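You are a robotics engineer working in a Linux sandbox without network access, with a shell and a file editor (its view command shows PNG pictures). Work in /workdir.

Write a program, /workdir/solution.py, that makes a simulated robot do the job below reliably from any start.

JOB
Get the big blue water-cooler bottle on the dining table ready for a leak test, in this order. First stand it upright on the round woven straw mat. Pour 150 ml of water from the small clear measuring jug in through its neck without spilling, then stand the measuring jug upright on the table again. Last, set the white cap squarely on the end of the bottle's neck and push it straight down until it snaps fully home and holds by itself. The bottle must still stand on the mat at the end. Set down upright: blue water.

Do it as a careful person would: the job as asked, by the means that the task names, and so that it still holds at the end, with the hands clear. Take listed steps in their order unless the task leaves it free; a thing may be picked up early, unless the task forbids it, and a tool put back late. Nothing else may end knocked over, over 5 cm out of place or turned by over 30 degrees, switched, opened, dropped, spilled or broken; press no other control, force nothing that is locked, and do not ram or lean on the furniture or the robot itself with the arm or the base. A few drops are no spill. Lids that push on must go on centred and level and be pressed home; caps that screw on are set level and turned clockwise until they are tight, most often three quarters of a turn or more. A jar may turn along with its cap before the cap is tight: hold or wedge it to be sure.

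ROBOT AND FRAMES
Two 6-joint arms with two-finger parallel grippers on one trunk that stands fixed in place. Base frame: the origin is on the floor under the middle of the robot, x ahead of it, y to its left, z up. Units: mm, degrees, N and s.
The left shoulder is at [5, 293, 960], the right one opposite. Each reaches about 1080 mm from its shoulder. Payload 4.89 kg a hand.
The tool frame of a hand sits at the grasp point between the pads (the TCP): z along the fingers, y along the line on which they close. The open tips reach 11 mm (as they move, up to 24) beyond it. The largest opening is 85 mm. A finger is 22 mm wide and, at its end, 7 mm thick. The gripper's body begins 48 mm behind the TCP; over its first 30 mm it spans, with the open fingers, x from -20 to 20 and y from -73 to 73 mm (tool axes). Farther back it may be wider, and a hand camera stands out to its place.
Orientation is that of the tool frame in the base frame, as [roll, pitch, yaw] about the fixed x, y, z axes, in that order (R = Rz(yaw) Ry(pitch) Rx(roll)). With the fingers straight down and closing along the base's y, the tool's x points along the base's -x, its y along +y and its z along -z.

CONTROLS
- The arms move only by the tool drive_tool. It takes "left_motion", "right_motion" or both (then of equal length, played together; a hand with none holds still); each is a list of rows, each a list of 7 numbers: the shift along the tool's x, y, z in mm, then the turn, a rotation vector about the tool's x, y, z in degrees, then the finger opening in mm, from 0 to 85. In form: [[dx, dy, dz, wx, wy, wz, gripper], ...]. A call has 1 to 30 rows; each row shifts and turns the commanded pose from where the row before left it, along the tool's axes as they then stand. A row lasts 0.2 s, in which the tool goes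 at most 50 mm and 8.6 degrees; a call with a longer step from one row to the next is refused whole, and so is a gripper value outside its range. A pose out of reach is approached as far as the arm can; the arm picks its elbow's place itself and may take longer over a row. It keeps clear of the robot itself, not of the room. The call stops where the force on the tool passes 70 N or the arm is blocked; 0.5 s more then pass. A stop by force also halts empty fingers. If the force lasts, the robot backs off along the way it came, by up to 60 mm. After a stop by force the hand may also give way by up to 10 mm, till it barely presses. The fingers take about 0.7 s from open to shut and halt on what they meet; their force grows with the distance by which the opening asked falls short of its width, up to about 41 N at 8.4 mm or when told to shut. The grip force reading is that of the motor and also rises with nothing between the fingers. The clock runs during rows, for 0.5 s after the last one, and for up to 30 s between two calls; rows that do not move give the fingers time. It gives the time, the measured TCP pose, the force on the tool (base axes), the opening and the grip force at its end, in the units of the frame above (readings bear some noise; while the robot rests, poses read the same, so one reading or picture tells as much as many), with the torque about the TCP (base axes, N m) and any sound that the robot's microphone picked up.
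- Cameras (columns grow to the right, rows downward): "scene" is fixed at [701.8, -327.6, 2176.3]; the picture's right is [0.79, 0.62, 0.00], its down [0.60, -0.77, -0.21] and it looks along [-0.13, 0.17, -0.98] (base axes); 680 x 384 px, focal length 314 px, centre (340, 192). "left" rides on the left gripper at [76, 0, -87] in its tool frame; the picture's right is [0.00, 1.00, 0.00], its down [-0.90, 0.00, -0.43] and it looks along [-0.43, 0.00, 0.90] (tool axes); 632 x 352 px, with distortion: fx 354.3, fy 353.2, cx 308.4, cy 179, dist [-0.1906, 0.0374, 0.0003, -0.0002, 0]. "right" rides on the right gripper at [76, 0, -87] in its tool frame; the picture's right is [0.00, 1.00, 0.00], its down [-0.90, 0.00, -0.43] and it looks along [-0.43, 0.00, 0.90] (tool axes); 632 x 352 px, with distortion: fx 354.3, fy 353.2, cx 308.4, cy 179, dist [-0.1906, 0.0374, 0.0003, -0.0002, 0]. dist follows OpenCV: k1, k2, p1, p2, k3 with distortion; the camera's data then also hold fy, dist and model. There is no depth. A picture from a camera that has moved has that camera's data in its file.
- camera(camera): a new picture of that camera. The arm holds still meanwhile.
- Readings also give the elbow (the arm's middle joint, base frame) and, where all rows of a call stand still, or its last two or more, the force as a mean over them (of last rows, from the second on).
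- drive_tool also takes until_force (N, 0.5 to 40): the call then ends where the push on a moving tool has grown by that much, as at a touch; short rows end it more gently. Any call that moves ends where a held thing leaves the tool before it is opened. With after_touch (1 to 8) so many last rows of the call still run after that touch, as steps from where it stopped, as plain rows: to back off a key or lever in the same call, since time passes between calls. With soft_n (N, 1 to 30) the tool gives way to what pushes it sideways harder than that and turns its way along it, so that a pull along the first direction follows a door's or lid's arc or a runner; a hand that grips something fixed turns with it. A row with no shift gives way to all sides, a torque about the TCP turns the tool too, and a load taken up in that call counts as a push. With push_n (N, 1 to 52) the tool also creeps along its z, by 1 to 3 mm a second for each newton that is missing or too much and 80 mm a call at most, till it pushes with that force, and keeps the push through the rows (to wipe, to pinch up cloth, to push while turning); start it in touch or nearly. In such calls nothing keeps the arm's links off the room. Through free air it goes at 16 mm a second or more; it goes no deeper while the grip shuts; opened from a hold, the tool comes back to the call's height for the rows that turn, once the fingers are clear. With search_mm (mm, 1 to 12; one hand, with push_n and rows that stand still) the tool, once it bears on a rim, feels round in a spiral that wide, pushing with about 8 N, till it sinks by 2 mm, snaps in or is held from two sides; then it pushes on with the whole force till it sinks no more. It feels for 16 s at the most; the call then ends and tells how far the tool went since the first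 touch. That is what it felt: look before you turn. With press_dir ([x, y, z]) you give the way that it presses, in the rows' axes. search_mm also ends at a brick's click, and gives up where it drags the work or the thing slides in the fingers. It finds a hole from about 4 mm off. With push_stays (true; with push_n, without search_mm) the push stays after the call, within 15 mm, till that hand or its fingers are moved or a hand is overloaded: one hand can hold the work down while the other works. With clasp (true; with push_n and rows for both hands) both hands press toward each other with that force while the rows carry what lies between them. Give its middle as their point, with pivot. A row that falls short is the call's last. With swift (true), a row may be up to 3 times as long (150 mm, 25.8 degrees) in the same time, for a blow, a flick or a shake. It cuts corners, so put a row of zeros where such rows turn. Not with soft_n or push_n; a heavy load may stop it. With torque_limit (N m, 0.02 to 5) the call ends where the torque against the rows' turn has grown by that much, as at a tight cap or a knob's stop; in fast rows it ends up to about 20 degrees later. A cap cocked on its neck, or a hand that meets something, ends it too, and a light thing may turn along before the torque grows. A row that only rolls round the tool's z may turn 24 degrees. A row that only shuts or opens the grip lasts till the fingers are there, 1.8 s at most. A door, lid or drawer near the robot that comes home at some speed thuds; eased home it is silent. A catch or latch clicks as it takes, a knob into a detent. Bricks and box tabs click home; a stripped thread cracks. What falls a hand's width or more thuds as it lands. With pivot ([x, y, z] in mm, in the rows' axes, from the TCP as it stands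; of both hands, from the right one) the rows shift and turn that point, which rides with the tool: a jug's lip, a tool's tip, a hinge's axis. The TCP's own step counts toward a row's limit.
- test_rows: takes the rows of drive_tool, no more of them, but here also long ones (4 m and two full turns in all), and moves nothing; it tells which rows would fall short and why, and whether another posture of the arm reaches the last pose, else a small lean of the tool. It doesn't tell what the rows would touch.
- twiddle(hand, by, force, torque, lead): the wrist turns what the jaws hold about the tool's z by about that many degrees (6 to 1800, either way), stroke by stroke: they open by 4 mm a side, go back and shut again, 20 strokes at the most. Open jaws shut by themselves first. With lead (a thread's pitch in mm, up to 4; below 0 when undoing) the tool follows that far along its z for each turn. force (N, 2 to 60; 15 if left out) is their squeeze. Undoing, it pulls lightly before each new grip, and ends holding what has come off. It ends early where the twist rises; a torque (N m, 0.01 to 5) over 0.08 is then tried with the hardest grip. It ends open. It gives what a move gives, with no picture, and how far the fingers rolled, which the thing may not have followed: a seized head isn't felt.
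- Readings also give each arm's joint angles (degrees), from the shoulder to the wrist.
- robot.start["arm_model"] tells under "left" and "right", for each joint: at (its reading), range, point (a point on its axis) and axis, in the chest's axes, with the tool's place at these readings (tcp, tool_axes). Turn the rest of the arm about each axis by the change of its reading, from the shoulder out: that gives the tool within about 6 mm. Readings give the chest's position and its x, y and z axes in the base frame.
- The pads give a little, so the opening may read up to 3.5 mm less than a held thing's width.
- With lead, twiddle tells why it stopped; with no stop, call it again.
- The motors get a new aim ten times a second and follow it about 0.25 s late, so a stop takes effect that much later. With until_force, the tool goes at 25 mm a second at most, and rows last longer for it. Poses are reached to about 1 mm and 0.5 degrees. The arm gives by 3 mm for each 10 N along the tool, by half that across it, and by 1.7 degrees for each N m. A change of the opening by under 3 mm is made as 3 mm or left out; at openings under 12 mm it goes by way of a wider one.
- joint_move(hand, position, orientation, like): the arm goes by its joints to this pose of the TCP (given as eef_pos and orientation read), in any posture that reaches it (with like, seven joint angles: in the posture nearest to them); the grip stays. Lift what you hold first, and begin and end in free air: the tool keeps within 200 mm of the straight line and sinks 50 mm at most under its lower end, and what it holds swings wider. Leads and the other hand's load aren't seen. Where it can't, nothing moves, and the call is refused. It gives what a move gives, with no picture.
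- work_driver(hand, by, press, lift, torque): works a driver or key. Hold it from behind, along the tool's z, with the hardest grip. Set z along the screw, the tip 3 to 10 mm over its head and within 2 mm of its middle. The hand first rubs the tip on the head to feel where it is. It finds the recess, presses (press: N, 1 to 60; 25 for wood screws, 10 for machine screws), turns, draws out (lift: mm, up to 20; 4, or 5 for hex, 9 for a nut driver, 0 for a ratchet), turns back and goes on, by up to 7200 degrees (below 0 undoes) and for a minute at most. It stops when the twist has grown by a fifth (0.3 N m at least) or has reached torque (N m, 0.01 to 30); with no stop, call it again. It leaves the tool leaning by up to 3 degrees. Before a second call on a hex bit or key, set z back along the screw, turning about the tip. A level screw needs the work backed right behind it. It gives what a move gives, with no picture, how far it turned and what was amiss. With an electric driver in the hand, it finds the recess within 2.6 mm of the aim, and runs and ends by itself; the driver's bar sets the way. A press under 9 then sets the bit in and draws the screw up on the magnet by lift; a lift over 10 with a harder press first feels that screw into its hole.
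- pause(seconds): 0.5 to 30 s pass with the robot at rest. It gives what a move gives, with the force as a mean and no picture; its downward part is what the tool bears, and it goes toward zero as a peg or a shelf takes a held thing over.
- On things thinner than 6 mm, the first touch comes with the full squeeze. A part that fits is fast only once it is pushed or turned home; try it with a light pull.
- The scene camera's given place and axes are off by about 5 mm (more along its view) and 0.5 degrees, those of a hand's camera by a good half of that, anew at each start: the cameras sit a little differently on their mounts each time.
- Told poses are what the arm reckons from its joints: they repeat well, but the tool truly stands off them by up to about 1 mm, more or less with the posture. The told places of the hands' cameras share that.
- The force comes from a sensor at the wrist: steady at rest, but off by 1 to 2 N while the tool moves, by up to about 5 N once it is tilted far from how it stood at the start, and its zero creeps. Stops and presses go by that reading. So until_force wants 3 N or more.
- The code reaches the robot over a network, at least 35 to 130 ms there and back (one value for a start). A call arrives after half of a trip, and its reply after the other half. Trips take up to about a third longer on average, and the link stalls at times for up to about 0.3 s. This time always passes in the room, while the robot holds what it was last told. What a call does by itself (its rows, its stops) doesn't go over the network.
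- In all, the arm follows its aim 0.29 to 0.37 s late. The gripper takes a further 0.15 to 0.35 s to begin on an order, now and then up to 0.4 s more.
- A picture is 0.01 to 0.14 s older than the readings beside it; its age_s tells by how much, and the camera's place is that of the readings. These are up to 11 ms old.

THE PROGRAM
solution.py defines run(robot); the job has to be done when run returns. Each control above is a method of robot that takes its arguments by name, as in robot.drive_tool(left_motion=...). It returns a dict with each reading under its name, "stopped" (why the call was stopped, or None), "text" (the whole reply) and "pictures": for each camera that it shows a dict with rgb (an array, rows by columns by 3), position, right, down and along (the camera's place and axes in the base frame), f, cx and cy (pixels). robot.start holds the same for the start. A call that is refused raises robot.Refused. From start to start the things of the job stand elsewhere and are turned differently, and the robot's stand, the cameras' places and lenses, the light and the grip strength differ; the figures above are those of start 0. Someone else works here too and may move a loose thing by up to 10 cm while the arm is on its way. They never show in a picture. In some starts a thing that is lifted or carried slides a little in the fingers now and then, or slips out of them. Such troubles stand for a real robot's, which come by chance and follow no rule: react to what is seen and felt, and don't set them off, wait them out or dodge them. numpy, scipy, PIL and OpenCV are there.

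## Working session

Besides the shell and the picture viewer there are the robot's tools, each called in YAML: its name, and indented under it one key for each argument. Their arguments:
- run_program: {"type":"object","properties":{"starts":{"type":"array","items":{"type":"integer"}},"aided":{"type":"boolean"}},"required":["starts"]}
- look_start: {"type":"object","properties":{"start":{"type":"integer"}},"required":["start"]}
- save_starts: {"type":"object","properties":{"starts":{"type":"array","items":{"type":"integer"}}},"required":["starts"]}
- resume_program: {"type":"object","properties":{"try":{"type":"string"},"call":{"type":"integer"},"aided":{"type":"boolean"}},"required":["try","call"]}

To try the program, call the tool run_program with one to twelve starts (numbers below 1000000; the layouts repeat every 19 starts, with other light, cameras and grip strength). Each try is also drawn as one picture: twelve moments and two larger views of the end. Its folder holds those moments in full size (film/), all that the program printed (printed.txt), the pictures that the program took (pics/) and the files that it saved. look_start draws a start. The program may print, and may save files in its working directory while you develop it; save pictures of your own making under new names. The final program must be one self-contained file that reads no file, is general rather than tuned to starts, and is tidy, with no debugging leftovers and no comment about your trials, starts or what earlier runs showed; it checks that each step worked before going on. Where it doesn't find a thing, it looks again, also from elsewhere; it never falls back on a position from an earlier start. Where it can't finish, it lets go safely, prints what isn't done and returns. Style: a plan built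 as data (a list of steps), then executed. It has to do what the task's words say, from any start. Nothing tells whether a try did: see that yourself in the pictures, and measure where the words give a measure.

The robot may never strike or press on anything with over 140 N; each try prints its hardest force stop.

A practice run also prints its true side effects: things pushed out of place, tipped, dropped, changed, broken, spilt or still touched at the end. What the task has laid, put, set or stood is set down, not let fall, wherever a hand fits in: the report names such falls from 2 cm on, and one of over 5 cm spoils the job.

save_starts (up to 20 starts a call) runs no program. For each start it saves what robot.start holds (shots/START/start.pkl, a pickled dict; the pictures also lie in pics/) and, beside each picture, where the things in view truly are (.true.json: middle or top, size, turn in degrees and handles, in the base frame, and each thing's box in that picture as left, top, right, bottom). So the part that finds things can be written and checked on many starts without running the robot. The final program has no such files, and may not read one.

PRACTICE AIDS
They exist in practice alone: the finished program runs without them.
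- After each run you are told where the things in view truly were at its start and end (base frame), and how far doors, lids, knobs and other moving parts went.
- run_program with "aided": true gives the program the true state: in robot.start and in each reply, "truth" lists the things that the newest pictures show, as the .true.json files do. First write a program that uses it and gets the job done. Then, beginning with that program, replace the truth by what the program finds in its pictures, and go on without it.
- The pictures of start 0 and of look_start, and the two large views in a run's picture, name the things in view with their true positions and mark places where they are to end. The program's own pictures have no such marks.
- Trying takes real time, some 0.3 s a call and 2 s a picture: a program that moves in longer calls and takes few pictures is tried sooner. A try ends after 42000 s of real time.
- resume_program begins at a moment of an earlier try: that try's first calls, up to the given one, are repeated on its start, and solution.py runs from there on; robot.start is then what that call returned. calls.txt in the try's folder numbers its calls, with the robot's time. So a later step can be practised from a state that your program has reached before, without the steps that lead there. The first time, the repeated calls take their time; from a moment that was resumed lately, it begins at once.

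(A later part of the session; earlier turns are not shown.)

run_program:
  starts: [0,1,3,6,9,11,14,15,16,17]
  aided: true

```text
start 0: the program ran to its end; ended at 197 s after 84 calls; force stops 0; side effects: none; picture: runs/019_start0/film.png
truly, at the start (base frame, mm): five-gallon water jug middle [666.0, -368.0, 994.0], turned -11.0 degrees; woven place mat middle [595.0, 107.0, 757.0], turned -166.0 degrees; measuring jug middle [739.0, 501.0, 818.0], turned 59.0 degrees; dining table top [650.0, 50.0, 755.0], turned 90.0 degrees
truly, at the end (base frame, mm): five-gallon water jug middle [594.0, 102.0, 998.0], turned -11.0 degrees; woven place mat middle [595.0, 107.0, 757.0], turned -166.0 degrees; measuring jug middle [742.0, 499.0, 818.0], turned 63.0 degrees; dining table top [650.0, 50.0, 755.0], turned 90.0 degrees; water jug cap middle [594.0, 102.0, 1224.0], turned 92.0 degrees
"stopped in row 3 (left hand): the force on the tool changed by as much as was asked; the commanded pose now lies on the row's line, as far along as the tool got"]
put_jug call 56 t 139.0 wall 966 {'bottle': [0.7, 0.3], 'mat': [1.8, -2.5], 'jug': [59.5, 429.4]}
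About 156 ml have been poured.
check_amount call 60 t 145.7 wall 982 {'bottle': [0.7, 0.3], 'mat': [1.8, -2.5], 'cap': [1.1, 1.1], 'jug': [0.6, 1.6]}
take_cap call 65 t 159.1 wall 1008 {'bottle': [0.7, 0.3], 'mat': [1.8, -2.5], 'jug': [0.6, 1.6]}
bring_cap call 66 t 163.8 wall 1021 {'bottle': [0.7, 0.3], 'mat': [1.8, -2.5], 'jug': [0.6, 1.6]}
      motion (9, 14, 12) (array([ 0.6, -0.4, -0.9]), array([-1.5,  0. , -0. ])) cpu 0.1
      motion (5, 10, 0.5) (array([ 0.5,  1.1, -0. ]), array([ 0.,  0., -0.])) cpu 0.07
       172.6 ['the left tool went since the first touch: [1.4, 1.3, -28.1]', 'stopped in row 2 (left hand): it sank and bears again, or is held from two sides; the commanded pose is now the measured one']
    push 6 t 172.6 [ 594.2  102.1 1234.1] [-179.8  -43.3  -90.6] F [-2.1 -2.5 -0.1] M [ 23. -12.  26.] w 61.6 25.6
seat_cap call 72 t 175.9 wall 1059 {'bottle': [1.4, 0.8], 'mat': [1.8, -2.5], 'cap': [255.9, 99.4], 'jug': [0.6, 1.6]}
    cap ([595.0, 102.0, 1292.0], 2, [1275.0, 1309.0]) neck [ 595.4  102.8 1237. ]
      motion (9, 14, 9) (array([-0.3,  0.2, -0.3]), array([-0.1, -0.1,  0. ])) cpu 0.11
       182.8 ["stopped in row 6 (left hand): the force on the tool changed by as much as was asked; the commanded pose now lies on the row's line, as far along as the tool got"]
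       184.6 ['heard: snap']
    push 32 t 184.6 [ 595.3  102.9 1262.5] [-178.9    0.  -105.3] F [ 3.7 -1.4 31.6] M [ 9. -5. -1.] w 0.0 30.5
Could not press the cap home: the left arm fell short of its way.
      motion (9, 14, 9) (array([-0.2,  0.1, -1.5]), array([-0. , -0.1,  0. ])) cpu 0.09
       193.9 ["stopped in row 6 (left hand): the force on the tool changed by as much as was asked; the commanded pose now lies on the row's line, as far along as the tool got"]
press_cap call 83 t 196.7 wall 1113 {'bottle': [1.4, 0.8], 'mat': [1.8, -2.5], 'cap': [256.9, 99.4], 'jug': [0.6, 1.6]}
      motion (9, 14, 9) (array([-0.3,  0.2, -1.5]), array([-0., -0.,  0.])) cpu 0.1
check_result call 84 t 196.7 wall 1114 {'bottle': [1.4, 0.8], 'mat': [1.8, -2.5], 'cap': [256.9, 99.4], 'jug': [0.6, 1.6]}
    cap ([594.0, 102.0, 1224.0], 0, [1208.0, 1240.0]) neck [ 595.4  102.8 1237. ]
The bottle stands on the mat, filled and capped.

start 1: the program ran to its end; ended at 180 s after 76 calls; force stops 0; side effects: none; picture: runs/019_start1/film.png
truly, at the start (base frame, mm): five-gallon water jug middle [624.0, -378.0, 994.0], turned -91.0 degrees; woven place mat middle [543.0, 124.0, 757.0], turned 121.0 degrees; measuring jug middle [713.0, 481.0, 818.0], turned 114.0 degrees; dining table top [650.0, 0.0, 755.0], turned 90.0 degrees
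truly, at the end (base frame, mm): five-gallon water jug middle [544.0, 123.0, 998.0], turned -91.0 degrees; woven place mat middle [543.0, 124.0, 757.0], turned 121.0 degrees; measuring jug middle [717.0, 480.0, 818.0], turned 116.0 degrees; dining table top [650.0, 0.0, 755.0], turned 90.0 degrees; water jug cap middle [544.0, 123.0, 1224.0], turned 90.0 degrees
 'cap': [1.1, -2.9]}
      motion (6, 17, 4) (array([ 0.9, -0.5,  1.4]), array([-1.1, -1.7, -0. ])) cpu 0.07
bring_jug call 46 t 113.5 wall 413 {'bottle': [1.1, -2.5], 'mat': [2.8, -2.1]}
    slip [ 0.  -1.2  3.1] [ 0. -0.  0.]
pour call 47 t 116.0 wall 628 {'bottle': [1.1, -2.5], 'mat': [2.8, -2.1]}
       128.5 ["stopped in row 11 (left hand): the force on the tool changed by as much as was asked; the commanded pose now lies on the row's line, as far along as the tool got"]
put_jug call 53 t 131.9 wall 963 {'bottle': [1.1, -2.5], 'mat': [2.8, -2.1], 'jug': [107.1, 383.9]}
About 149 ml have been poured.
check_amount call 57 t 139.0 wall 981 {'bottle': [1.1, -2.5], 'mat': [2.8, -2.1], 'cap': [1.1, -2.9], 'jug': [1.2, -3.3]}
take_cap call 62 t 150.9 wall 1006 {'bottle': [1.1, -2.5], 'mat': [2.8, -2.1], 'jug': [1.2, -3.3]}
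bring_cap call 63 t 155.2 wall 1016 {'bottle': [1.1, -2.5], 'mat': [2.8, -2.1], 'jug': [1.2, -3.3]}
      motion (9, 14, 12) (array([ 0.5, -0.3, -0.5]), array([-0.7, -0. , -0. ])) cpu 0.1
      motion (5, 10, 0.5) (array([ 0.2, -0.7,  0. ]), array([0., 0., 0.])) cpu 0.08
       164.3 ['the left tool went since the first touch: [-1.1, 0.4, -27.6]', 'stopped in row 2 (left hand): it sank and bears again, or is held from two sides; the commanded pose is now the measured one']
    push 6 t 164.3 [ 544.1  121.4 1233.3] [-179.4  -43.9  -90.3] F [-0.8  1.   3.3] M [13. -6.  4.] w 61.7 15.1
seat_cap call 69 t 167.9 wall 1058 {'bottle': [0.5, -2.1], 'mat': [2.8, -2.1], 'cap': [306.2, 25.3], 'jug': [1.2, -3.3]}
    cap ([545.0, 122.0, 1292.0], 0, [1276.0, 1308.0]) neck [ 544.5  120.9 1237. ]
      motion (9, 14, 9) (array([ 0.5, -0.3,  1. ]), array([-0.3, -0.4,  0. ])) cpu 0.1
       175.1 ["stopped in row 6 (left hand): the force on the tool changed by as much as was asked; the commanded pose now lies on the row's line, as far along as the tool got"]
       177.0 ['heard: snap']
    push 32 t 177.0 [ 544.1  120.3 1263.4] [-179.1   -0.1 -104.9] F [ 0.7 -0.7 30.3] M [  7. -25.  -1.] w 0.0 16.7
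press_cap call 75 t 179.9 wall 1090 {'bottle': [0.5, -2.1], 'mat': [2.8, -2.1], 'cap': [307.2, 24.3], 'jug': [1.2, -3.3]}
      motion (9, 14, 9) (array([ 0.5, -0.3, -0.5]), array([-0.1, -0.2,  0. ])) cpu 0.1
check_result call 76 t 179.9 wall 1091 {'bottle': [0.5, -2.1], 'mat': [2.8, -2.1], 'cap': [307.2, 24.3], 'jug': [1.2, -3.3]}
    cap ([544.0, 123.0, 1224.0], 0, [1208.0, 1240.0]) neck [ 544.5  120.9 1237. ]
The bottle stands on the mat, filled and capped.

start 3: the program ran to its end; ended at 253 s after 110 calls; force stops 0; side effects: none; picture: runs/019_start3/film.png
truly, at the start (base frame, mm): five-gallon water jug middle [664.0, -179.0, 994.0], turned -104.0 degrees; woven place mat middle [641.0, 235.0, 757.0], turned 76.0 degrees; measuring jug middle [535.0, 507.0, 818.0], turned -118.0 degrees; dining table top [650.0, 50.0, 755.0], turned 90.0 degrees
truly, at the end (base frame, mm): five-gallon water jug middle [635.0, 231.0, 998.0], turned -100.0 degrees; woven place mat middle [641.0, 235.0, 757.0], turned 76.0 degrees; measuring jug middle [537.0, 504.0, 818.0], turned -121.0 degrees; dining table top [650.0, 50.0, 755.0], turned 90.0 degrees; water jug cap middle [635.0, 231.0, 1224.0], turned 97.0 degrees
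e force on the tool changed by as much as was asked; the commanded pose now lies on the row's line, as far along as the tool got"]
put_jug call 80 t 190.6 wall 1052 {'bottle': [1.8, -1.2], 'mat': [4.5, -3.6], 'jug': [-172.2, 316.0]}
About 151 ml have been poured.
check_amount call 84 t 200.8 wall 1071 {'bottle': [1.8, -1.2], 'mat': [4.5, -3.6], 'cap': [-0.7, 63.5], 'jug': [1.5, -1.7]}
take_cap call 91 t 214.7 wall 1101 {'bottle': [1.8, -1.2], 'mat': [4.5, -3.6], 'jug': [1.5, -1.7]}
bring_cap call 92 t 219.2 wall 1113 {'bottle': [1.8, -1.2], 'mat': [4.5, -3.6], 'jug': [1.5, -1.7]}
      motion (9, 14, 12) (array([ 1.5, -0.5,  0.1]), array([-0.9, -0.3,  0. ])) cpu 0.11
      motion (5, 10, 0.5) (array([-1.3,  0.3, -0. ]), array([ 0.,  0., -0.])) cpu 0.07
       228.8 ['the left tool went since the first touch: [0.2, -1.2, -27.5]', 'stopped in row 2 (left hand): it sank and bears again, or is held from two sides; the commanded pose is now the measured one']
    push 6 t 228.8 [ 634.7  229.2 1232.9] [-179.   -43.8  -76.1] F [-2.5  2.5  1.6] M [-16. -31.  15.] w 61.5 21.6
seat_cap call 98 t 232.2 wall 1157 {'bottle': [1.4, -2.2], 'mat': [4.5, -3.6], 'cap': [187.4, 140.6], 'jug': [1.5, -1.7]}
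    cap ([636.0, 232.0, 1294.0], 1, [1277.0, 1310.0]) neck [ 636.4  228.8 1237. ]
      motion (9, 14, 9) (array([-0.1,  0. ,  1. ]), array([-0.2, -0.5,  0. ])) cpu 0.12
       239.1 ["stopped in row 5 (left hand): the force on the tool changed by as much as was asked; the commanded pose now lies on the row's line, as far along as the tool got"]
       241.0 ['heard: snap']
    push 32 t 241.0 [ 636.1  228.9 1263.6] [-179.2    0.2 -105. ] F [ 1.   1.  30.4] M [ -9. -27.  -6.] w 0.0 28.4
Could not press the cap home: the left arm fell short of its way.
      motion (9, 14, 9) (array([-0.1,  0. , -0.5]), array([-0. , -0.1,  0. ])) cpu 0.12
       250.1 ["stopped in row 6 (left hand): the force on the tool changed by as much as was asked; the commanded pose now lies on the row's line, as far along as the tool got"]
press_cap call 109 t 253.0 wall 1200 {'bottle': [1.4, -2.2], 'mat': [4.5, -3.6], 'cap': [188.4, 141.6], 'jug': [1.5, -1.7]}
      motion (9, 14, 9) (array([-0. ,  0. , -0.5]), array([-0. , -0.2,  0. ])) cpu 0.11
check_result call 110 t 253.0 wall 1201 {'bottle': [1.4, -2.2], 'mat': [4.5, -3.6], 'cap': [188.4, 141.6], 'jug': [1.5, -1.7]}
    cap ([635.0, 231.0, 1224.0], 0, [1208.0, 1240.0]) neck [ 636.4  228.8 1237. ]
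The bottle stands on the mat, filled and capped.

start 6: the program ran to its end; ended at 193 s after 82 calls; force stops 0; side effects: none; picture: runs/019_start6/film.png
truly, at the start (base frame, mm): five-gallon water jug middle [568.0, -312.0, 994.0], turned 95.0 degrees; woven place mat middle [766.0, 38.0, 757.0], turned -27.0 degrees; measuring jug middle [535.0, 363.0, 818.0], turned 128.0 degrees; dining table top [650.0, 100.0, 755.0], turned 90.0 degrees
truly, at the end (base frame, mm): five-gallon water jug middle [766.0, 34.0, 998.0], turned 95.0 degrees; woven place mat middle [766.0, 38.0, 757.0], turned -27.0 degrees; measuring jug middle [539.0, 365.0, 818.0], turned 132.0 degrees; dining table top [650.0, 100.0, 755.0], turned 90.0 degrees; water jug cap middle [766.0, 34.0, 1224.0], turned 91.0 degrees
  131.7 ["stopped in row 11 (left hand): the force on the tool changed by as much as was asked; the commanded pose now lies on the row's line, as far along as the tool got"]
put_jug call 54 t 135.0 wall 965 {'bottle': [2.2, 0.5], 'mat': [0.3, 1.3], 'jug': [-294.2, 352.7]}
About 148 ml have been poured.
check_amount call 58 t 145.4 wall 987 {'bottle': [2.2, 0.5], 'mat': [0.3, 1.3], 'cap': [1.3, 0.7], 'jug': [1.1, 0.9]}
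take_cap call 63 t 157.0 wall 1010 {'bottle': [2.2, 0.5], 'mat': [0.3, 1.3], 'jug': [1.1, 0.9]}
bring_cap call 64 t 161.7 wall 1023 {'bottle': [2.2, 0.5], 'mat': [0.3, 1.3], 'jug': [1.1, 0.9]}
      motion (9, 14, 12) (array([ 1.8, -1. ,  0.4]), array([0.2, 0.1, 0. ])) cpu 0.1
      motion (5, 10, 0.5) (array([-1.3,  1.1,  0. ]), array([0., 0., 0.])) cpu 0.08
       169.5 ['the left tool went since the first touch: [0.2, -0.5, -27.5]', 'stopped in row 2 (left hand): it sank and bears again, or is held from two sides; the commanded pose is now the measured one']
    push 6 t 169.5 [ 766.2   34.1 1233.5] [-179.4  -45.5  -60.4] F [2.  0.  1.8] M [  8.  25. -13.] w 60.8 22.2
seat_cap call 70 t 172.9 wall 1058 {'bottle': [2.4, -0.6], 'mat': [0.3, 1.3], 'cap': [82.3, 216.5], 'jug': [1.1, 0.9]}
    cap ([769.0, 34.0, 1292.0], 0, [1276.0, 1308.0]) neck [ 768.4   33.4 1237. ]
      motion (9, 14, 9) (array([-0.6,  0.3,  0.9]), array([-0.3, -0.6,  0. ])) cpu 0.11
       178.9 ["stopped in row 6 (left hand): the force on the tool changed by as much as was asked; the commanded pose now lies on the row's line, as far along as the tool got"]
       180.8 ['heard: snap']
    push 32 t 180.8 [ 765.9   36.6 1264.9] [-178.8  -35.6  -60.7] F [-1.6  7.2 30.2] M [ 6. 10. -3.] w 0.0 25.6
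Could not press the cap home: the left arm fell short of its way.
      motion (9, 14, 9) (array([-0.4,  0.2, -0.6]), array([-0. , -0.1,  0. ])) cpu 0.1
       190.0 ["stopped in row 6 (left hand): the force on the tool changed by as much as was asked; the commanded pose now lies on the row's line, as far along as the tool got"]
press_cap call 81 t 192.8 wall 1106 {'bottle': [2.4, -0.6], 'mat': [0.3, 1.3], 'cap': [85.3, 216.5], 'jug': [1.1, 0.9]}
      motion (9, 14, 9) (array([-0.5,  0.3, -0.6]), array([-0. , -0.1,  0. ])) cpu 0.1
check_result call 82 t 192.8 wall 1108 {'bottle': [2.4, -0.6], 'mat': [0.3, 1.3], 'cap': [85.3, 216.5], 'jug': [1.1, 0.9]}
    cap ([766.0, 34.0, 1224.0], 0, [1208.0, 1240.0]) neck [ 768.4   33.4 1237. ]
The bottle stands on the mat, filled and capped.

start 9: the program ran to its end; ended at 200 s after 86 calls; force stops 0; side effects: none; picture: runs/019_start9/film.png
truly, at the start (base frame, mm): five-gallon water jug middle [640.0, -276.0, 994.0], turned 51.0 degrees; woven place mat middle [566.0, 123.0, 757.0], turned 10.0 degrees; measuring jug middle [577.0, 513.0, 818.0], turned -82.0 degrees; dining table top [650.0, 100.0, 755.0], turned 90.0 degrees
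truly, at the end (base frame, mm): five-gallon water jug middle [560.0, 121.0, 998.0], turned 53.0 degrees; woven place mat middle [566.0, 123.0, 757.0], turned 10.0 degrees; measuring jug middle [578.0, 513.0, 818.0], turned -86.0 degrees; water jug cap middle [560.0, 121.0, 1224.0], turned 62.0 degrees
[-0.4,  0.2,  3.6]), array([-0.9, -1.5, -0. ])) cpu 0.07
bring_jug call 47 t 114.5 wall 441 {'bottle': [0.3, 2.0], 'mat': [1.0, -0.6]}
    slip [ 0.  -2.   0.1] [-0. -0.  0.]
pour call 48 t 116.9 wall 660 {'bottle': [0.3, 2.0], 'mat': [1.0, -0.6]}
       128.8 ["stopped in row 11 (left hand): the force on the tool changed by as much as was asked; the commanded pose now lies on the row's line, as far along as the tool got"]
put_jug call 54 t 132.4 wall 1009 {'bottle': [0.3, 2.0], 'mat': [1.0, -0.6], 'jug': [-61.3, 454.3]}
About 153 ml have been poured.
check_amount call 58 t 140.7 wall 1027 {'bottle': [0.3, 2.0], 'mat': [1.0, -0.6], 'jug': [0.5, 2.3]}
Could not take the cap: the cap is not between the fingers.
       155.0 ['heard: thud']
take_cap call 72 t 169.8 wall 1101 {'bottle': [0.3, 2.0], 'mat': [1.0, -0.6], 'jug': [0.5, 2.3]}
bring_cap call 73 t 174.3 wall 1115 {'bottle': [0.3, 2.0], 'mat': [1.0, -0.6], 'jug': [0.5, 2.3]}
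      motion (9, 14, 12) (array([ 1.7, -1. ,  2. ]), array([ 2.7, -0. ,  0. ])) cpu 0.09
      motion (5, 10, 0.5) (array([-1.4,  1.1,  0. ]), array([0., 0., 0.])) cpu 0.07
       184.2 ['the left tool went since the first touch: [0.9, -1.2, -26.7]', 'stopped in row 2 (left hand): it sank and bears again, or is held from two sides; the commanded pose is now the measured one']
    push 6 t 184.2 [ 560.   123.2 1232.7] [179.5 -46.5 -89.8] F [-1.3  0.6 -0.4] M [-14. -21.  30.] w 60.8 22.1
seat_cap call 79 t 187.6 wall 1163 {'bottle': [1.7, 1.9], 'mat': [1.0, -0.6], 'cap': [335.3, 166.7], 'jug': [0.5, 2.3]}
    cap ([559.0, 121.0, 1293.0], 0, [1277.0, 1309.0]) neck [ 561.7  122.9 1237. ]
      motion (9, 14, 9) (array([-0.6,  0.4,  0.5]), array([0.3, 0.4, 0. ])) cpu 0.11
       194.7 ["stopped in row 5 (left hand): the force on the tool changed by as much as was asked; the commanded pose now lies on the row's line, as far along as the tool got"]
       196.6 ['heard: snap']
    push 32 t 196.6 [ 561.3  122.6 1263.1] [-179.    -0.2 -104.8] F [ 1.3 -0.8 31.4] M [ 6. -1.  4.] w 0.0 24.9
press_cap call 85 t 199.5 wall 1196 {'bottle': [1.7, 1.9], 'mat': [1.0, -0.6], 'cap': [334.3, 166.7], 'jug': [0.5, 2.3]}
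      motion (9, 14, 9) (array([-0.4,  0.2, -0.7]), array([0.8, 1.4, 0. ])) cpu 0.1
check_result call 86 t 199.5 wall 1197 {'bottle': [1.7, 1.9], 'mat': [1.0, -0.6], 'cap': [334.3, 166.7], 'jug': [0.5, 2.3]}
    cap ([560.0, 121.0, 1224.0], 0, [1208.0, 1240.0]) neck [ 561.7  122.9 1237. ]
The bottle stands on the mat, filled and capped.

start 11: the program ran to its end; ended at 207 s after 84 calls; force stops 0; side effects: none; picture: runs/019_start11/film.png
truly, at the start (base frame, mm): five-gallon water jug middle [617.0, -366.0, 994.0], turned 98.0 degrees; woven place mat middle [624.0, 80.0, 757.0], turned 115.0 degrees; measuring jug middle [547.0, 374.0, 818.0], turned 144.0 degrees; dining table top [700.0, 50.0, 755.0], turned 90.0 degrees
truly, at the end (base frame, mm): five-gallon water jug middle [635.0, 81.0, 998.0], turned 94.0 degrees; woven place mat middle [624.0, 80.0, 757.0], turned 115.0 degrees; measuring jug middle [550.0, 378.0, 818.0], turned 144.0 degrees; dining table top [700.0, 50.0, 755.0], turned 90.0 degrees; water jug cap middle [635.0, 81.0, 1224.0], turned 74.0 degrees
force on the tool changed by as much as was asked; the commanded pose now lies on the row's line, as far along as the tool got"]
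put_jug call 55 t 142.9 wall 983 {'bottle': [-1.2, -1.3], 'mat': [-0.2, -3.0], 'jug': [-142.1, 323.8]}
About 149 ml have been poured.
check_amount call 60 t 156.1 wall 1008 {'bottle': [-1.2, -1.3], 'mat': [-0.2, -3.0], 'cap': [-1.5, -1.8], 'jug': [-0.6, -2.0]}
take_cap call 65 t 168.8 wall 1036 {'bottle': [-1.2, -1.3], 'mat': [-0.2, -3.0], 'jug': [-0.6, -2.0]}
bring_cap call 66 t 173.2 wall 1050 {'bottle': [-1.2, -1.3], 'mat': [-0.2, -3.0], 'jug': [-0.6, -2.0]}
      motion (9, 14, 12) (array([ 0.9, -0.5, -1.4]), array([ 0.2,  0.1, -0. ])) cpu 0.11
      motion (5, 10, 0.5) (array([-1.9, -1.7,  0. ]), array([0., 0., 0.])) cpu 0.08
       181.6 ['the left tool went since the first touch: [-0.1, -0.6, -27.7]', 'stopped in row 2 (left hand): it sank and bears again, or is held from two sides; the commanded pose is now the measured one']
    push 6 t 181.6 [ 634.    81.3 1233.7] [-179.9  -45.5  -60.2] F [-1.   0.4  2.8] M [8. 4. 1.] w 61.2 27.6
seat_cap call 72 t 185.2 wall 1092 {'bottle': [-1.3, -2.5], 'mat': [-0.2, -3.0], 'cap': [262.3, 117.9], 'jug': [-0.6, -2.0]}
    cap ([636.0, 80.0, 1294.0], 0, [1278.0, 1310.0]) neck [ 633.7   78.5 1237. ]
      motion (9, 14, 9) (array([-0.2,  0.1,  0.9]), array([-0.2, -0.4,  0. ])) cpu 0.1
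       191.9 ["stopped in row 6 (left hand): the force on the tool changed by as much as was asked; the commanded pose now lies on the row's line, as far along as the tool got"]
       193.9 ['heard: snap']
    push 32 t 193.9 [ 633.8   78.5 1264.3] [-179.   -25.7  -60.3] F [-2.2  6.7 30.2] M [ 1.  3. -3.] w 0.0 29.9
Could not press the cap home: the left arm fell short of its way.
      motion (9, 14, 9) (array([-0.1,  0.1, -0.6]), array([-0.1, -0.2,  0. ])) cpu 0.1
       203.7 ["stopped in row 6 (left hand): the force on the tool changed by as much as was asked; the commanded pose now lies on the row's line, as far along as the tool got"]
press_cap call 83 t 206.7 wall 1145 {'bottle': [-1.3, -2.5], 'mat': [-0.2, -3.0], 'cap': [263.3, 116.9], 'jug': [-0.6, -2.0]}
      motion (9, 14, 9) (array([-0.2,  0.1, -0.5]), array([-0.1, -0.2,  0. ])) cpu 0.09
check_result call 84 t 206.7 wall 1146 {'bottle': [-1.3, -2.5], 'mat': [-0.2, -3.0], 'cap': [263.3, 116.9], 'jug': [-0.6, -2.0]}
    cap ([635.0, 81.0, 1224.0], 0, [1208.0, 1240.0]) neck [ 633.7   78.5 1237. ]
The bottle stands on the mat, filled and capped.

start 14: the program ran to its end; ended at 247 s after 105 calls; force stops 0; side effects: none; picture: runs/019_start14/film.png
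truly, at the start (base frame, mm): five-gallon water jug middle [581.0, -278.0, 994.0], turned 119.0 degrees; woven place mat middle [553.0, 145.0, 757.0], turned 112.0 degrees; measuring jug middle [788.0, 480.0, 818.0], turned 166.0 degrees; dining table top [650.0, 50.0, 755.0], turned 90.0 degrees
truly, at the end (base frame, mm): five-gallon water jug middle [551.0, 149.0, 998.0], turned 121.0 degrees; woven place mat middle [553.0, 145.0, 757.0], turned 112.0 degrees; measuring jug middle [790.0, 475.0, 818.0], turned 164.0 degrees; dining table top [650.0, 50.0, 755.0], turned 90.0 degrees; water jug cap middle [551.0, 149.0, 1224.0], turned 91.0 degrees
 'mat': [4.1, -0.6], 'cap': [300.3, 51.4], 'jug': [2.7, 0.3]}
      motion (9, 14, 9) (array([ 4.6, -2.6,  0.4]), array([-0.2, -0.3,  0. ])) cpu 0.11
Could not check the capped bottle: the cap is not seen home on the upright bottle.
      motion (9, 14, 9) (array([ 4.6, -2.6,  0.5]), array([-0.1, -0.3,  0. ])) cpu 0.1
       215.3 ["stopped in row 6 (left hand): the force on the tool changed by as much as was asked; the commanded pose now lies on the row's line, as far along as the tool got"]
press_cap call 86 t 218.3 wall 1188 {'bottle': [-3.8, 0.2], 'mat': [4.1, -0.6], 'cap': [300.3, 51.4], 'jug': [2.7, 0.3]}
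      motion (9, 14, 9) (array([ 4.6, -2.6,  0.4]), array([-0.2, -0.4,  0. ])) cpu 0.11
Could not check the capped bottle: the cap is not seen home on the upright bottle.
      motion (9, 14, 9) (array([ 4.7, -2.6,  0.6]), array([-0.1, -0.2,  0. ])) cpu 0.11
       224.9 ["stopped in row 6 (left hand): the force on the tool changed by as much as was asked; the commanded pose now lies on the row's line, as far along as the tool got"]
press_cap call 92 t 227.8 wall 1209 {'bottle': [-3.8, 0.2], 'mat': [4.1, -0.6], 'cap': [300.3, 51.4], 'jug': [2.7, 0.3]}
      motion (9, 14, 9) (array([ 4.6, -2.6,  0.6]), array([-0.1, -0.3,  0. ])) cpu 0.12
Could not check the capped bottle: the cap is not seen home on the upright bottle.
      motion (9, 14, 9) (array([ 4.7, -2.6,  0.6]), array([-0. , -0.1,  0. ])) cpu 0.11
       234.6 ["stopped in row 6 (left hand): the force on the tool changed by as much as was asked; the commanded pose now lies on the row's line, as far along as the tool got"]
press_cap call 98 t 237.5 wall 1231 {'bottle': [-3.8, 0.2], 'mat': [4.1, -0.6], 'cap': [300.3, 51.4], 'jug': [2.7, 0.3]}
      motion (9, 14, 9) (array([ 4.6, -2.6,  0.4]), array([-0.2, -0.4,  0. ])) cpu 0.11
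Could not check the capped bottle: the cap is not seen home on the upright bottle.
      motion (9, 14, 9) (array([ 4.6, -2.6,  0.5]), array([-0.2, -0.4,  0. ])) cpu 0.11
       244.2 ["stopped in row 6 (left hand): the force on the tool changed by as much as was asked; the commanded pose now lies on the row's line, as far along as the tool got"]
press_cap call 104 t 247.2 wall 1253 {'bottle': [-3.8, 0.2], 'mat': [4.1, -0.6], 'cap': [300.3, 51.4], 'jug': [2.7, 0.3]}
      motion (9, 14, 9) (array([ 4.6, -2.6,  0.4]), array([-0.2, -0.4,  0. ])) cpu 0.11
Could not check the capped bottle: the cap is not seen home on the upright bottle.
Not done: check the capped bottle.

start 15: the program ran to its end; ended at 217 s after 92 calls; force stops 0; side effects: none; picture: runs/019_start15/film.png
truly, at the start (base frame, mm): five-gallon water jug middle [611.0, -397.0, 994.0], turned 31.0 degrees; woven place mat middle [581.0, 94.0, 757.0], turned 147.0 degrees; measuring jug middle [763.0, 458.0, 818.0], turned 5.0 degrees; dining table top [650.0, 0.0, 755.0], turned 90.0 degrees
truly, at the end (base frame, mm): five-gallon water jug middle [583.0, 97.0, 998.0], turned 31.0 degrees; woven place mat middle [581.0, 94.0, 757.0], turned 147.0 degrees; measuring jug middle [765.0, 453.0, 818.0], turned 9.0 degrees; water jug cap middle [583.0, 97.0, 1224.0], turned 90.0 degrees
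3], 'cap': [0.4, -1.9]}
      motion (6, 17, 4) (array([ 1.6, -1. , -1.7]), array([-0.9, -1.4,  0. ])) cpu 0.08
bring_jug call 62 t 151.0 wall 570 {'bottle': [1.4, -4.2], 'mat': [0.1, -0.3]}
    slip [0.  0.7 5.1] [ 0. -0.  0.]
pour call 63 t 153.5 wall 746 {'bottle': [1.4, -4.2], 'mat': [0.1, -0.3]}
       165.7 ["stopped in row 11 (left hand): the force on the tool changed by as much as was asked; the commanded pose now lies on the row's line, as far along as the tool got"]
put_jug call 69 t 169.0 wall 1038 {'bottle': [1.4, -4.2], 'mat': [0.1, -0.3], 'jug': [89.7, 410.4]}
About 149 ml have been poured.
check_amount call 73 t 176.9 wall 1054 {'bottle': [1.4, -4.2], 'mat': [0.1, -0.3], 'cap': [0.4, -1.9], 'jug': [-0.5, -1.9]}
take_cap call 78 t 189.4 wall 1082 {'bottle': [1.4, -4.2], 'mat': [0.1, -0.3], 'jug': [-0.5, -1.9]}
bring_cap call 79 t 194.1 wall 1095 {'bottle': [1.4, -4.2], 'mat': [0.1, -0.3], 'jug': [-0.5, -1.9]}
      motion (9, 14, 12) (array([ 2.4, -1.5, -1.8]), array([-0.3,  0.1, -0. ])) cpu 0.11
      motion (5, 10, 0.5) (array([-2.3, -0.2, -0. ]), array([0., 0., 0.])) cpu 0.08
       201.8 ['the left tool went since the first touch: [-0.1, -0.7, -27.4]', 'stopped in row 2 (left hand): it sank and bears again, or is held from two sides; the commanded pose is now the measured one']
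    push 6 t 201.8 [ 582.7   95.2 1233.5] [ 179.9  -44.8 -104.7] F [1.1 1.2 1.1] M [-2. 10. -8.] w 61.6 18.9
seat_cap call 85 t 205.2 wall 1131 {'bottle': [1.3, -4.4], 'mat': [0.1, -0.3], 'cap': [266.3, 54.2], 'jug': [-0.5, -1.9]}
    cap ([584.0, 94.0, 1292.0], 0, [1276.0, 1308.0]) neck [ 584.3   92.6 1237. ]
      motion (9, 14, 9) (array([ 0.3, -0.2,  0.6]), array([-0., -0.,  0.])) cpu 0.12
       211.9 ["stopped in row 5 (left hand): the force on the tool changed by as much as was asked; the commanded pose now lies on the row's line, as far along as the tool got"]
       213.8 ['heard: snap']
    push 32 t 213.8 [ 583.8   92.7 1263.8] [-179.     0.2 -105.1] F [ 1.5  2.6 30.1] M [-4.  2. -2.] w 0.0 18.7
press_cap call 91 t 216.6 wall 1162 {'bottle': [1.3, -4.4], 'mat': [0.1, -0.3], 'cap': [267.3, 51.2], 'jug': [-0.5, -1.9]}
      motion (9, 14, 9) (array([ 0.2, -0.1, -0.8]), array([-0.1, -0.2,  0. ])) cpu 0.12
check_result call 92 t 216.6 wall 1163 {'bottle': [1.3, -4.4], 'mat': [0.1, -0.3], 'cap': [267.3, 51.2], 'jug': [-0.5, -1.9]}
    cap ([583.0, 97.0, 1224.0], 0, [1208.0, 1240.0]) neck [ 584.3   92.6 1237. ]
The bottle stands on the mat, filled and capped.

start 16: the program ran to its end; ended at 217 s after 88 calls; force stops 0; side effects: none; picture: runs/019_start16/film.png
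truly, at the start (base frame, mm): five-gallon water jug middle [658.0, -212.0, 994.0], turned 131.0 degrees; woven place mat middle [589.0, 256.0, 757.0], turned -115.0 degrees; measuring jug middle [853.0, 455.0, 818.0], turned 39.0 degrees; dining table top [700.0, 50.0, 755.0], turned 90.0 degrees
truly, at the end (base frame, mm): five-gallon water jug middle [584.0, 253.0, 998.0], turned 131.0 degrees; woven place mat middle [589.0, 256.0, 757.0], turned -115.0 degrees; measuring jug middle [858.0, 453.0, 818.0], turned 43.0 degrees; dining table top [700.0, 50.0, 755.0], turned 90.0 degrees; water jug cap middle [584.0, 253.0, 1224.0], turned 73.0 degrees
'cap': [-0.4, 1.0]}
      motion (6, 17, 4) (array([-4.4,  1.4,  1.1]), array([-1.5, -4.5,  0. ])) cpu 0.08
bring_jug call 58 t 148.3 wall 547 {'bottle': [0.2, -2.2], 'mat': [-2.5, -2.3]}
    slip [0.1 3.1 2.7] [-0.  0. -0.]
pour call 59 t 150.9 wall 721 {'bottle': [0.2, -2.2], 'mat': [-2.5, -2.3]}
       164.1 ["stopped in row 11 (left hand): the force on the tool changed by as much as was asked; the commanded pose now lies on the row's line, as far along as the tool got"]
put_jug call 65 t 167.8 wall 1012 {'bottle': [0.2, -2.2], 'mat': [-2.5, -2.3], 'jug': [174.9, 217.6]}
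About 150 ml have been poured.
check_amount call 69 t 175.9 wall 1028 {'bottle': [0.2, -2.2], 'mat': [-2.5, -2.3], 'cap': [-0.4, 1.0], 'jug': [-1.9, -1.2]}
take_cap call 74 t 187.8 wall 1051 {'bottle': [0.2, -2.2], 'mat': [-2.5, -2.3], 'jug': [-1.9, -1.2]}
bring_cap call 75 t 192.2 wall 1063 {'bottle': [0.2, -2.2], 'mat': [-2.5, -2.3], 'jug': [-1.9, -1.2]}
      motion (9, 14, 12) (array([ 0.8, -0.3, -1.7]), array([1.1, 1.1, 0. ])) cpu 0.1
      motion (5, 10, 0.5) (array([-1.6, -1.8, -0. ]), array([0., 0., 0.])) cpu 0.07
       200.4 ['the left tool went since the first touch: [-0.3, 0.0, -27.8]', 'stopped in row 2 (left hand): it sank and bears again, or is held from two sides; the commanded pose is now the measured one']
    push 6 t 200.4 [ 584.3  253.2 1233.1] [179.9 -46.7 -44.7] F [1.6 1.8 0.7] M [-17.  17. -29.] w 61.6 17.4
seat_cap call 81 t 204.2 wall 1098 {'bottle': [0.6, -2.2], 'mat': [-2.5, -2.3], 'cap': [134.0, 218.8], 'jug': [-1.9, -1.2]}
    cap ([584.0, 248.0, 1292.0], 0, [1275.0, 1308.0]) neck [ 584.6  250.8 1237. ]
      motion (9, 14, 9) (array([-0.5,  0.2, -0. ]), array([0.1, 0.4, 0. ])) cpu 0.12
       212.2 ["stopped in row 6 (left hand): the force on the tool changed by as much as was asked; the commanded pose now lies on the row's line, as far along as the tool got"]
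       214.2 ['heard: snap']
    push 32 t 214.2 [ 583.8  251.1 1263.4] [-179.1    0.1 -104.9] F [-0.3  2.4 31.4] M [ 1. -7.  1.] w 0.0 17.9
press_cap call 87 t 217.2 wall 1130 {'bottle': [0.6, -2.2], 'mat': [-2.5, -2.3], 'cap': [134.0, 213.8], 'jug': [-1.9, -1.2]}
      motion (9, 14, 9) (array([-0.5,  0.2, -1.5]), array([0., 0., 0.])) cpu 0.11
check_result call 88 t 217.2 wall 1131 {'bottle': [0.6, -2.2], 'mat': [-2.5, -2.3], 'cap': [134.0, 213.8], 'jug': [-1.9, -1.2]}
    cap ([584.0, 253.0, 1224.0], 0, [1208.0, 1240.0]) neck [ 584.6  250.8 1237. ]
The bottle stands on the mat, filled and capped.

start 17: the program ran to its end; ended at 194 s after 82 calls; force stops 0; side effects: none; picture: runs/019_start17/film.png
truly, at the start (base frame, mm): five-gallon water jug middle [598.0, -221.0, 994.0], turned -41.0 degrees; woven place mat middle [544.0, 194.0, 757.0], turned 154.0 degrees; measuring jug middle [593.0, 479.0, 818.0], turned -14.0 degrees; dining table top [650.0, 50.0, 755.0], turned 90.0 degrees
truly, at the end (base frame, mm): five-gallon water jug middle [545.0, 191.0, 998.0], turned -41.0 degrees; woven place mat middle [544.0, 194.0, 757.0], turned 154.0 degrees; measuring jug middle [593.0, 474.0, 818.0], turned -9.0 degrees; dining table top [650.0, 50.0, 755.0], turned 90.0 degrees; water jug cap middle [545.0, 191.0, 1224.0], turned 91.0 degrees
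 in row 3 (left hand): the force on the tool changed by as much as was asked; the commanded pose now lies on the row's line, as far along as the tool got"]
put_jug call 54 t 132.9 wall 1018 {'bottle': [1.1, -1.5], 'mat': [0.9, -5.3], 'jug': [-53.2, 334.6]}
About 145 ml have been poured.
check_amount call 58 t 143.1 wall 1038 {'bottle': [1.1, -1.5], 'mat': [0.9, -5.3], 'cap': [1.2, -1.0], 'jug': [0.8, -0.8]}
take_cap call 63 t 155.9 wall 1066 {'bottle': [1.1, -1.5], 'mat': [0.9, -5.3], 'jug': [0.8, -0.8]}
bring_cap call 64 t 160.5 wall 1079 {'bottle': [1.1, -1.5], 'mat': [0.9, -5.3], 'jug': [0.8, -0.8]}
      motion (9, 14, 12) (array([ 1.5, -0.7, -0.2]), array([ 0.2,  0.1, -0. ])) cpu 0.1
      motion (5, 10, 0.5) (array([-0.4,  0.4,  0. ]), array([0., 0., 0.])) cpu 0.07
       168.9 ['the left tool went since the first touch: [0.3, 0.0, -27.6]', 'stopped in row 2 (left hand): it sank and bears again, or is held from two sides; the commanded pose is now the measured one']
    push 6 t 168.9 [ 545.2  190.4 1233.7] [-179.2  -45.8  -75.4] F [-1.9 -1.5  2.9] M [39. -5. 27.] w 61.5 22.5
seat_cap call 70 t 172.6 wall 1118 {'bottle': [2.0, -1.4], 'mat': [0.9, -5.3], 'cap': [303.4, 10.2], 'jug': [0.8, -0.8]}
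    cap ([548.0, 189.0, 1294.0], 0, [1277.0, 1310.0]) neck [ 547.   189.6 1237. ]
      motion (9, 14, 9) (array([-0.8,  0.4,  0.4]), array([-0.3, -0.6,  0. ])) cpu 0.1
       179.8 ["stopped in row 6 (left hand): the force on the tool changed by as much as was asked; the commanded pose now lies on the row's line, as far along as the tool got"]
       181.8 ['heard: snap']
    push 32 t 181.8 [ 547.1  189.2 1263.7] [-179.2    0.1 -104.8] F [ 2.3  1.6 30.5] M [-19.   0.   2.] w 0.0 22.4
Could not press the cap home: the left arm fell short of its way.
      motion (9, 14, 9) (array([-0.8,  0.4, -1.3]), array([0.1, 0.3, 0. ])) cpu 0.1
       191.4 ["stopped in row 6 (left hand): the force on the tool changed by as much as was asked; the commanded pose now lies on the row's line, as far along as the tool got"]
press_cap call 81 t 194.3 wall 1175 {'bottle': [2.0, -1.4], 'mat': [0.9, -5.3], 'cap': [306.4, 8.2], 'jug': [0.8, -0.8]}
      motion (9, 14, 9) (array([-0.8,  0.4, -1.3]), array([0.2, 0.3, 0. ])) cpu 0.09
check_result call 82 t 194.3 wall 1176 {'bottle': [2.0, -1.4], 'mat': [0.9, -5.3], 'cap': [306.4, 8.2], 'jug': [0.8, -0.8]}
    cap ([545.0, 191.0, 1224.0], 0, [1208.0, 1240.0]) neck [ 547.   189.6 1237. ]
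The bottle stands on the mat, filled and capped.
```

```bash
cd /workdir; for n in 0 1 3 6 9 11 14 15 16 17; do echo "== $n"; grep -E "Could not|heard: thud|volume|About|slip|motion \(6|Trouble|left the tool" runs/019_start$n/printed.txt | cut -c1-170 | uniq; done; grep -E "call [0-9]+ t|push|motion|since" runs/019_start14/printed.txt | sed -n '14,26p' | cut -c1-200
```

```text
== 0
    volume 209.2 top view 208.7
      motion (6, 17, 4) (array([ 4.6, -2.7, -2.5]), array([-0.4, -0.8,  0. ])) cpu 0.07
    slip [0.  0.9 7.1] [ 0. -0.  0.]
About 156 ml have been poured.
Could not press the cap home: the left arm fell short of its way.
== 1
    volume 196.4 top view 204.6
      motion (6, 17, 4) (array([ 0.9, -0.5,  1.4]), array([-1.1, -1.7, -0. ])) cpu 0.07
    slip [ 0.  -1.2  3.1] [ 0. -0.  0.]
About 149 ml have been poured.
== 3
       50.0 ['stopped in row 11 (left hand): the held thing left the tool; the commanded pose is now the measured one']
Could not make room for the bottle: the left arm was stopped: stopped in row 11 (left hand): the held thing left the tool; the commanded pose is now the measured one.
Could not stand the bottle on the mat: the bottle did not come up.
    volume 247.2 top view 247.3
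      motion (6, 17, 4) (array([-0.2,  0.1,  2.4]), array([-1.2, -3.6,  0. ])) cpu 0.08
    slip [-0.  -0.7  4. ] [-0.  0.  0.]
About 151 ml have been poured.
Could not press the cap home: the left arm fell short of its way.
== 6
    volume 243.5 top view 248.9
      motion (6, 17, 4) (array([ 0.7, -0.4,  1.4]), array([-1. , -1.9, -0. ])) cpu 0.06
    slip [-0.   1.   3.1] [ 0. -0.  0.]
About 148 ml have been poured.
Could not press the cap home: the left arm fell short of its way.
== 9
    volume 240.5 top view 237.0
      motion (6, 17, 4) (array([-0.4,  0.2,  3.6]), array([-0.9, -1.5, -0. ])) cpu 0.07
    slip [ 0.  -2.   0.1] [-0. -0.  0.]
About 153 ml have been poured.
Could not take the cap: the cap is not between the fingers.
       155.0 ['heard: thud']
== 11
    volume 196.8 top view 197.2
      motion (6, 17, 4) (array([ 0.4, -0.3,  0.7]), array([-1.1, -1.8, -0. ])) cpu 0.09
    slip [-0.   0.2  3.3] [-0.  0. -0.]
About 149 ml have been poured.
Could not press the cap home: the left arm fell short of its way.
== 14
    volume 196.8 top view 200.4
      motion (6, 17, 4) (array([-0.2,  0.1,  0.9]), array([-0.8, -1.5, -0. ])) cpu 0.08
    slip [ 0.  -0.1  1.9] [-0. -0. -0.]
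About 150 ml have been poured.
Could not press the cap home: the left arm fell short of its way.
Could not check the capped bottle: the cap is not seen home on the upright bottle.
== 15
Could not check the bottle on the mat: the neck is not seen over the mat.
    volume 234.4 top view 237.0
      motion (6, 17, 4) (array([ 1.6, -1. , -1.7]), array([-0.9, -1.4,  0. ])) cpu 0.08
    slip [0.  0.7 5.1] [ 0. -0.  0.]
About 149 ml have been poured.
== 16
    volume 214.3 top view 211.1
      motion (6, 17, 4) (array([-4.4,  1.4,  1.1]), array([-1.5, -4.5,  0. ])) cpu 0.08
    slip [0.1 3.1 2.7] [-0.  0. -0.]
About 150 ml have been poured.
== 17
    volume 245.3 top view 251.9
      motion (6, 17, 4) (array([ 7.2, -3.4, -5.7]), array([-0.2, -0.4,  0. ])) cpu 0.08
    slip [-0.  -0.4 10.4] [ 0. -0.  0.]
About 145 ml have been poured.
Could not press the cap home: the left arm fell short of its way.
take_cap call 62 t 155.4 wall 1009 {'bottle': [1.8, -0.0], 'mat': [4.1, -0.6], 'jug': [2.7, 0.3]}
bring_cap call 63 t 159.8 wall 1020 {'bottle': [1.8, -0.0], 'mat': [4.1, -0.6], 'jug': [2.7, 0.3]}
      motion (9, 14, 12) (array([ 1.3, -0.7,  0.5]), array([ 0.,  0., -0.])) cpu 0.09
      motion (5, 10, 0.5) (array([-0.4,  0.5, -0. ]), array([0., 0., 0.])) cpu 0.06
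       182.8 ['the left tool went since the first touch: [-5.7, 0.8, 0.7]']
    push 6 t 182.8 [ 545.6  149.9 1234.7] [-179.4  -45.3  -90.4] F [ 0.9 -0.4  3.9] M [-25. -38.  27.] w 61.4 26.7
seat_cap call 69 t 187.2 wall 1119 {'bottle': [-3.8, 0.2], 'mat': [4.1, -0.6], 'cap': [297.3, 51.4], 'jug': [2.7, 0.3]}
      motion (9, 14, 9) (array([ 4.5, -2.5,  2.2]), array([-0.4, -0.8,  0. ])) cpu 0.11
    push 32 t 196.2 [ 547.   149.2 1263.4] [-179.3    0.  -105. ] F [ 2.   0.7 32.1] M [-5. -3. -1.] w 0.0 34.4
      motion (9, 14, 9) (array([ 4.7, -2.6,  0.6]), array([-0., -0.,  0.])) cpu 0.12
press_cap call 80 t 208.6 wall 1168 {'bottle': [-3.8, 0.2], 'mat': [4.1, -0.6], 'cap': [300.3, 51.4], 'jug': [2.7, 0.3]}
      motion (9, 14, 9) (array([ 4.6, -2.6,  0.4]), array([-0.2, -0.3,  0. ])) cpu 0.11
      motion (9, 14, 9) (array([ 4.6, -2.6,  0.5]), array([-0.1, -0.3,  0. ])) cpu 0.1
```

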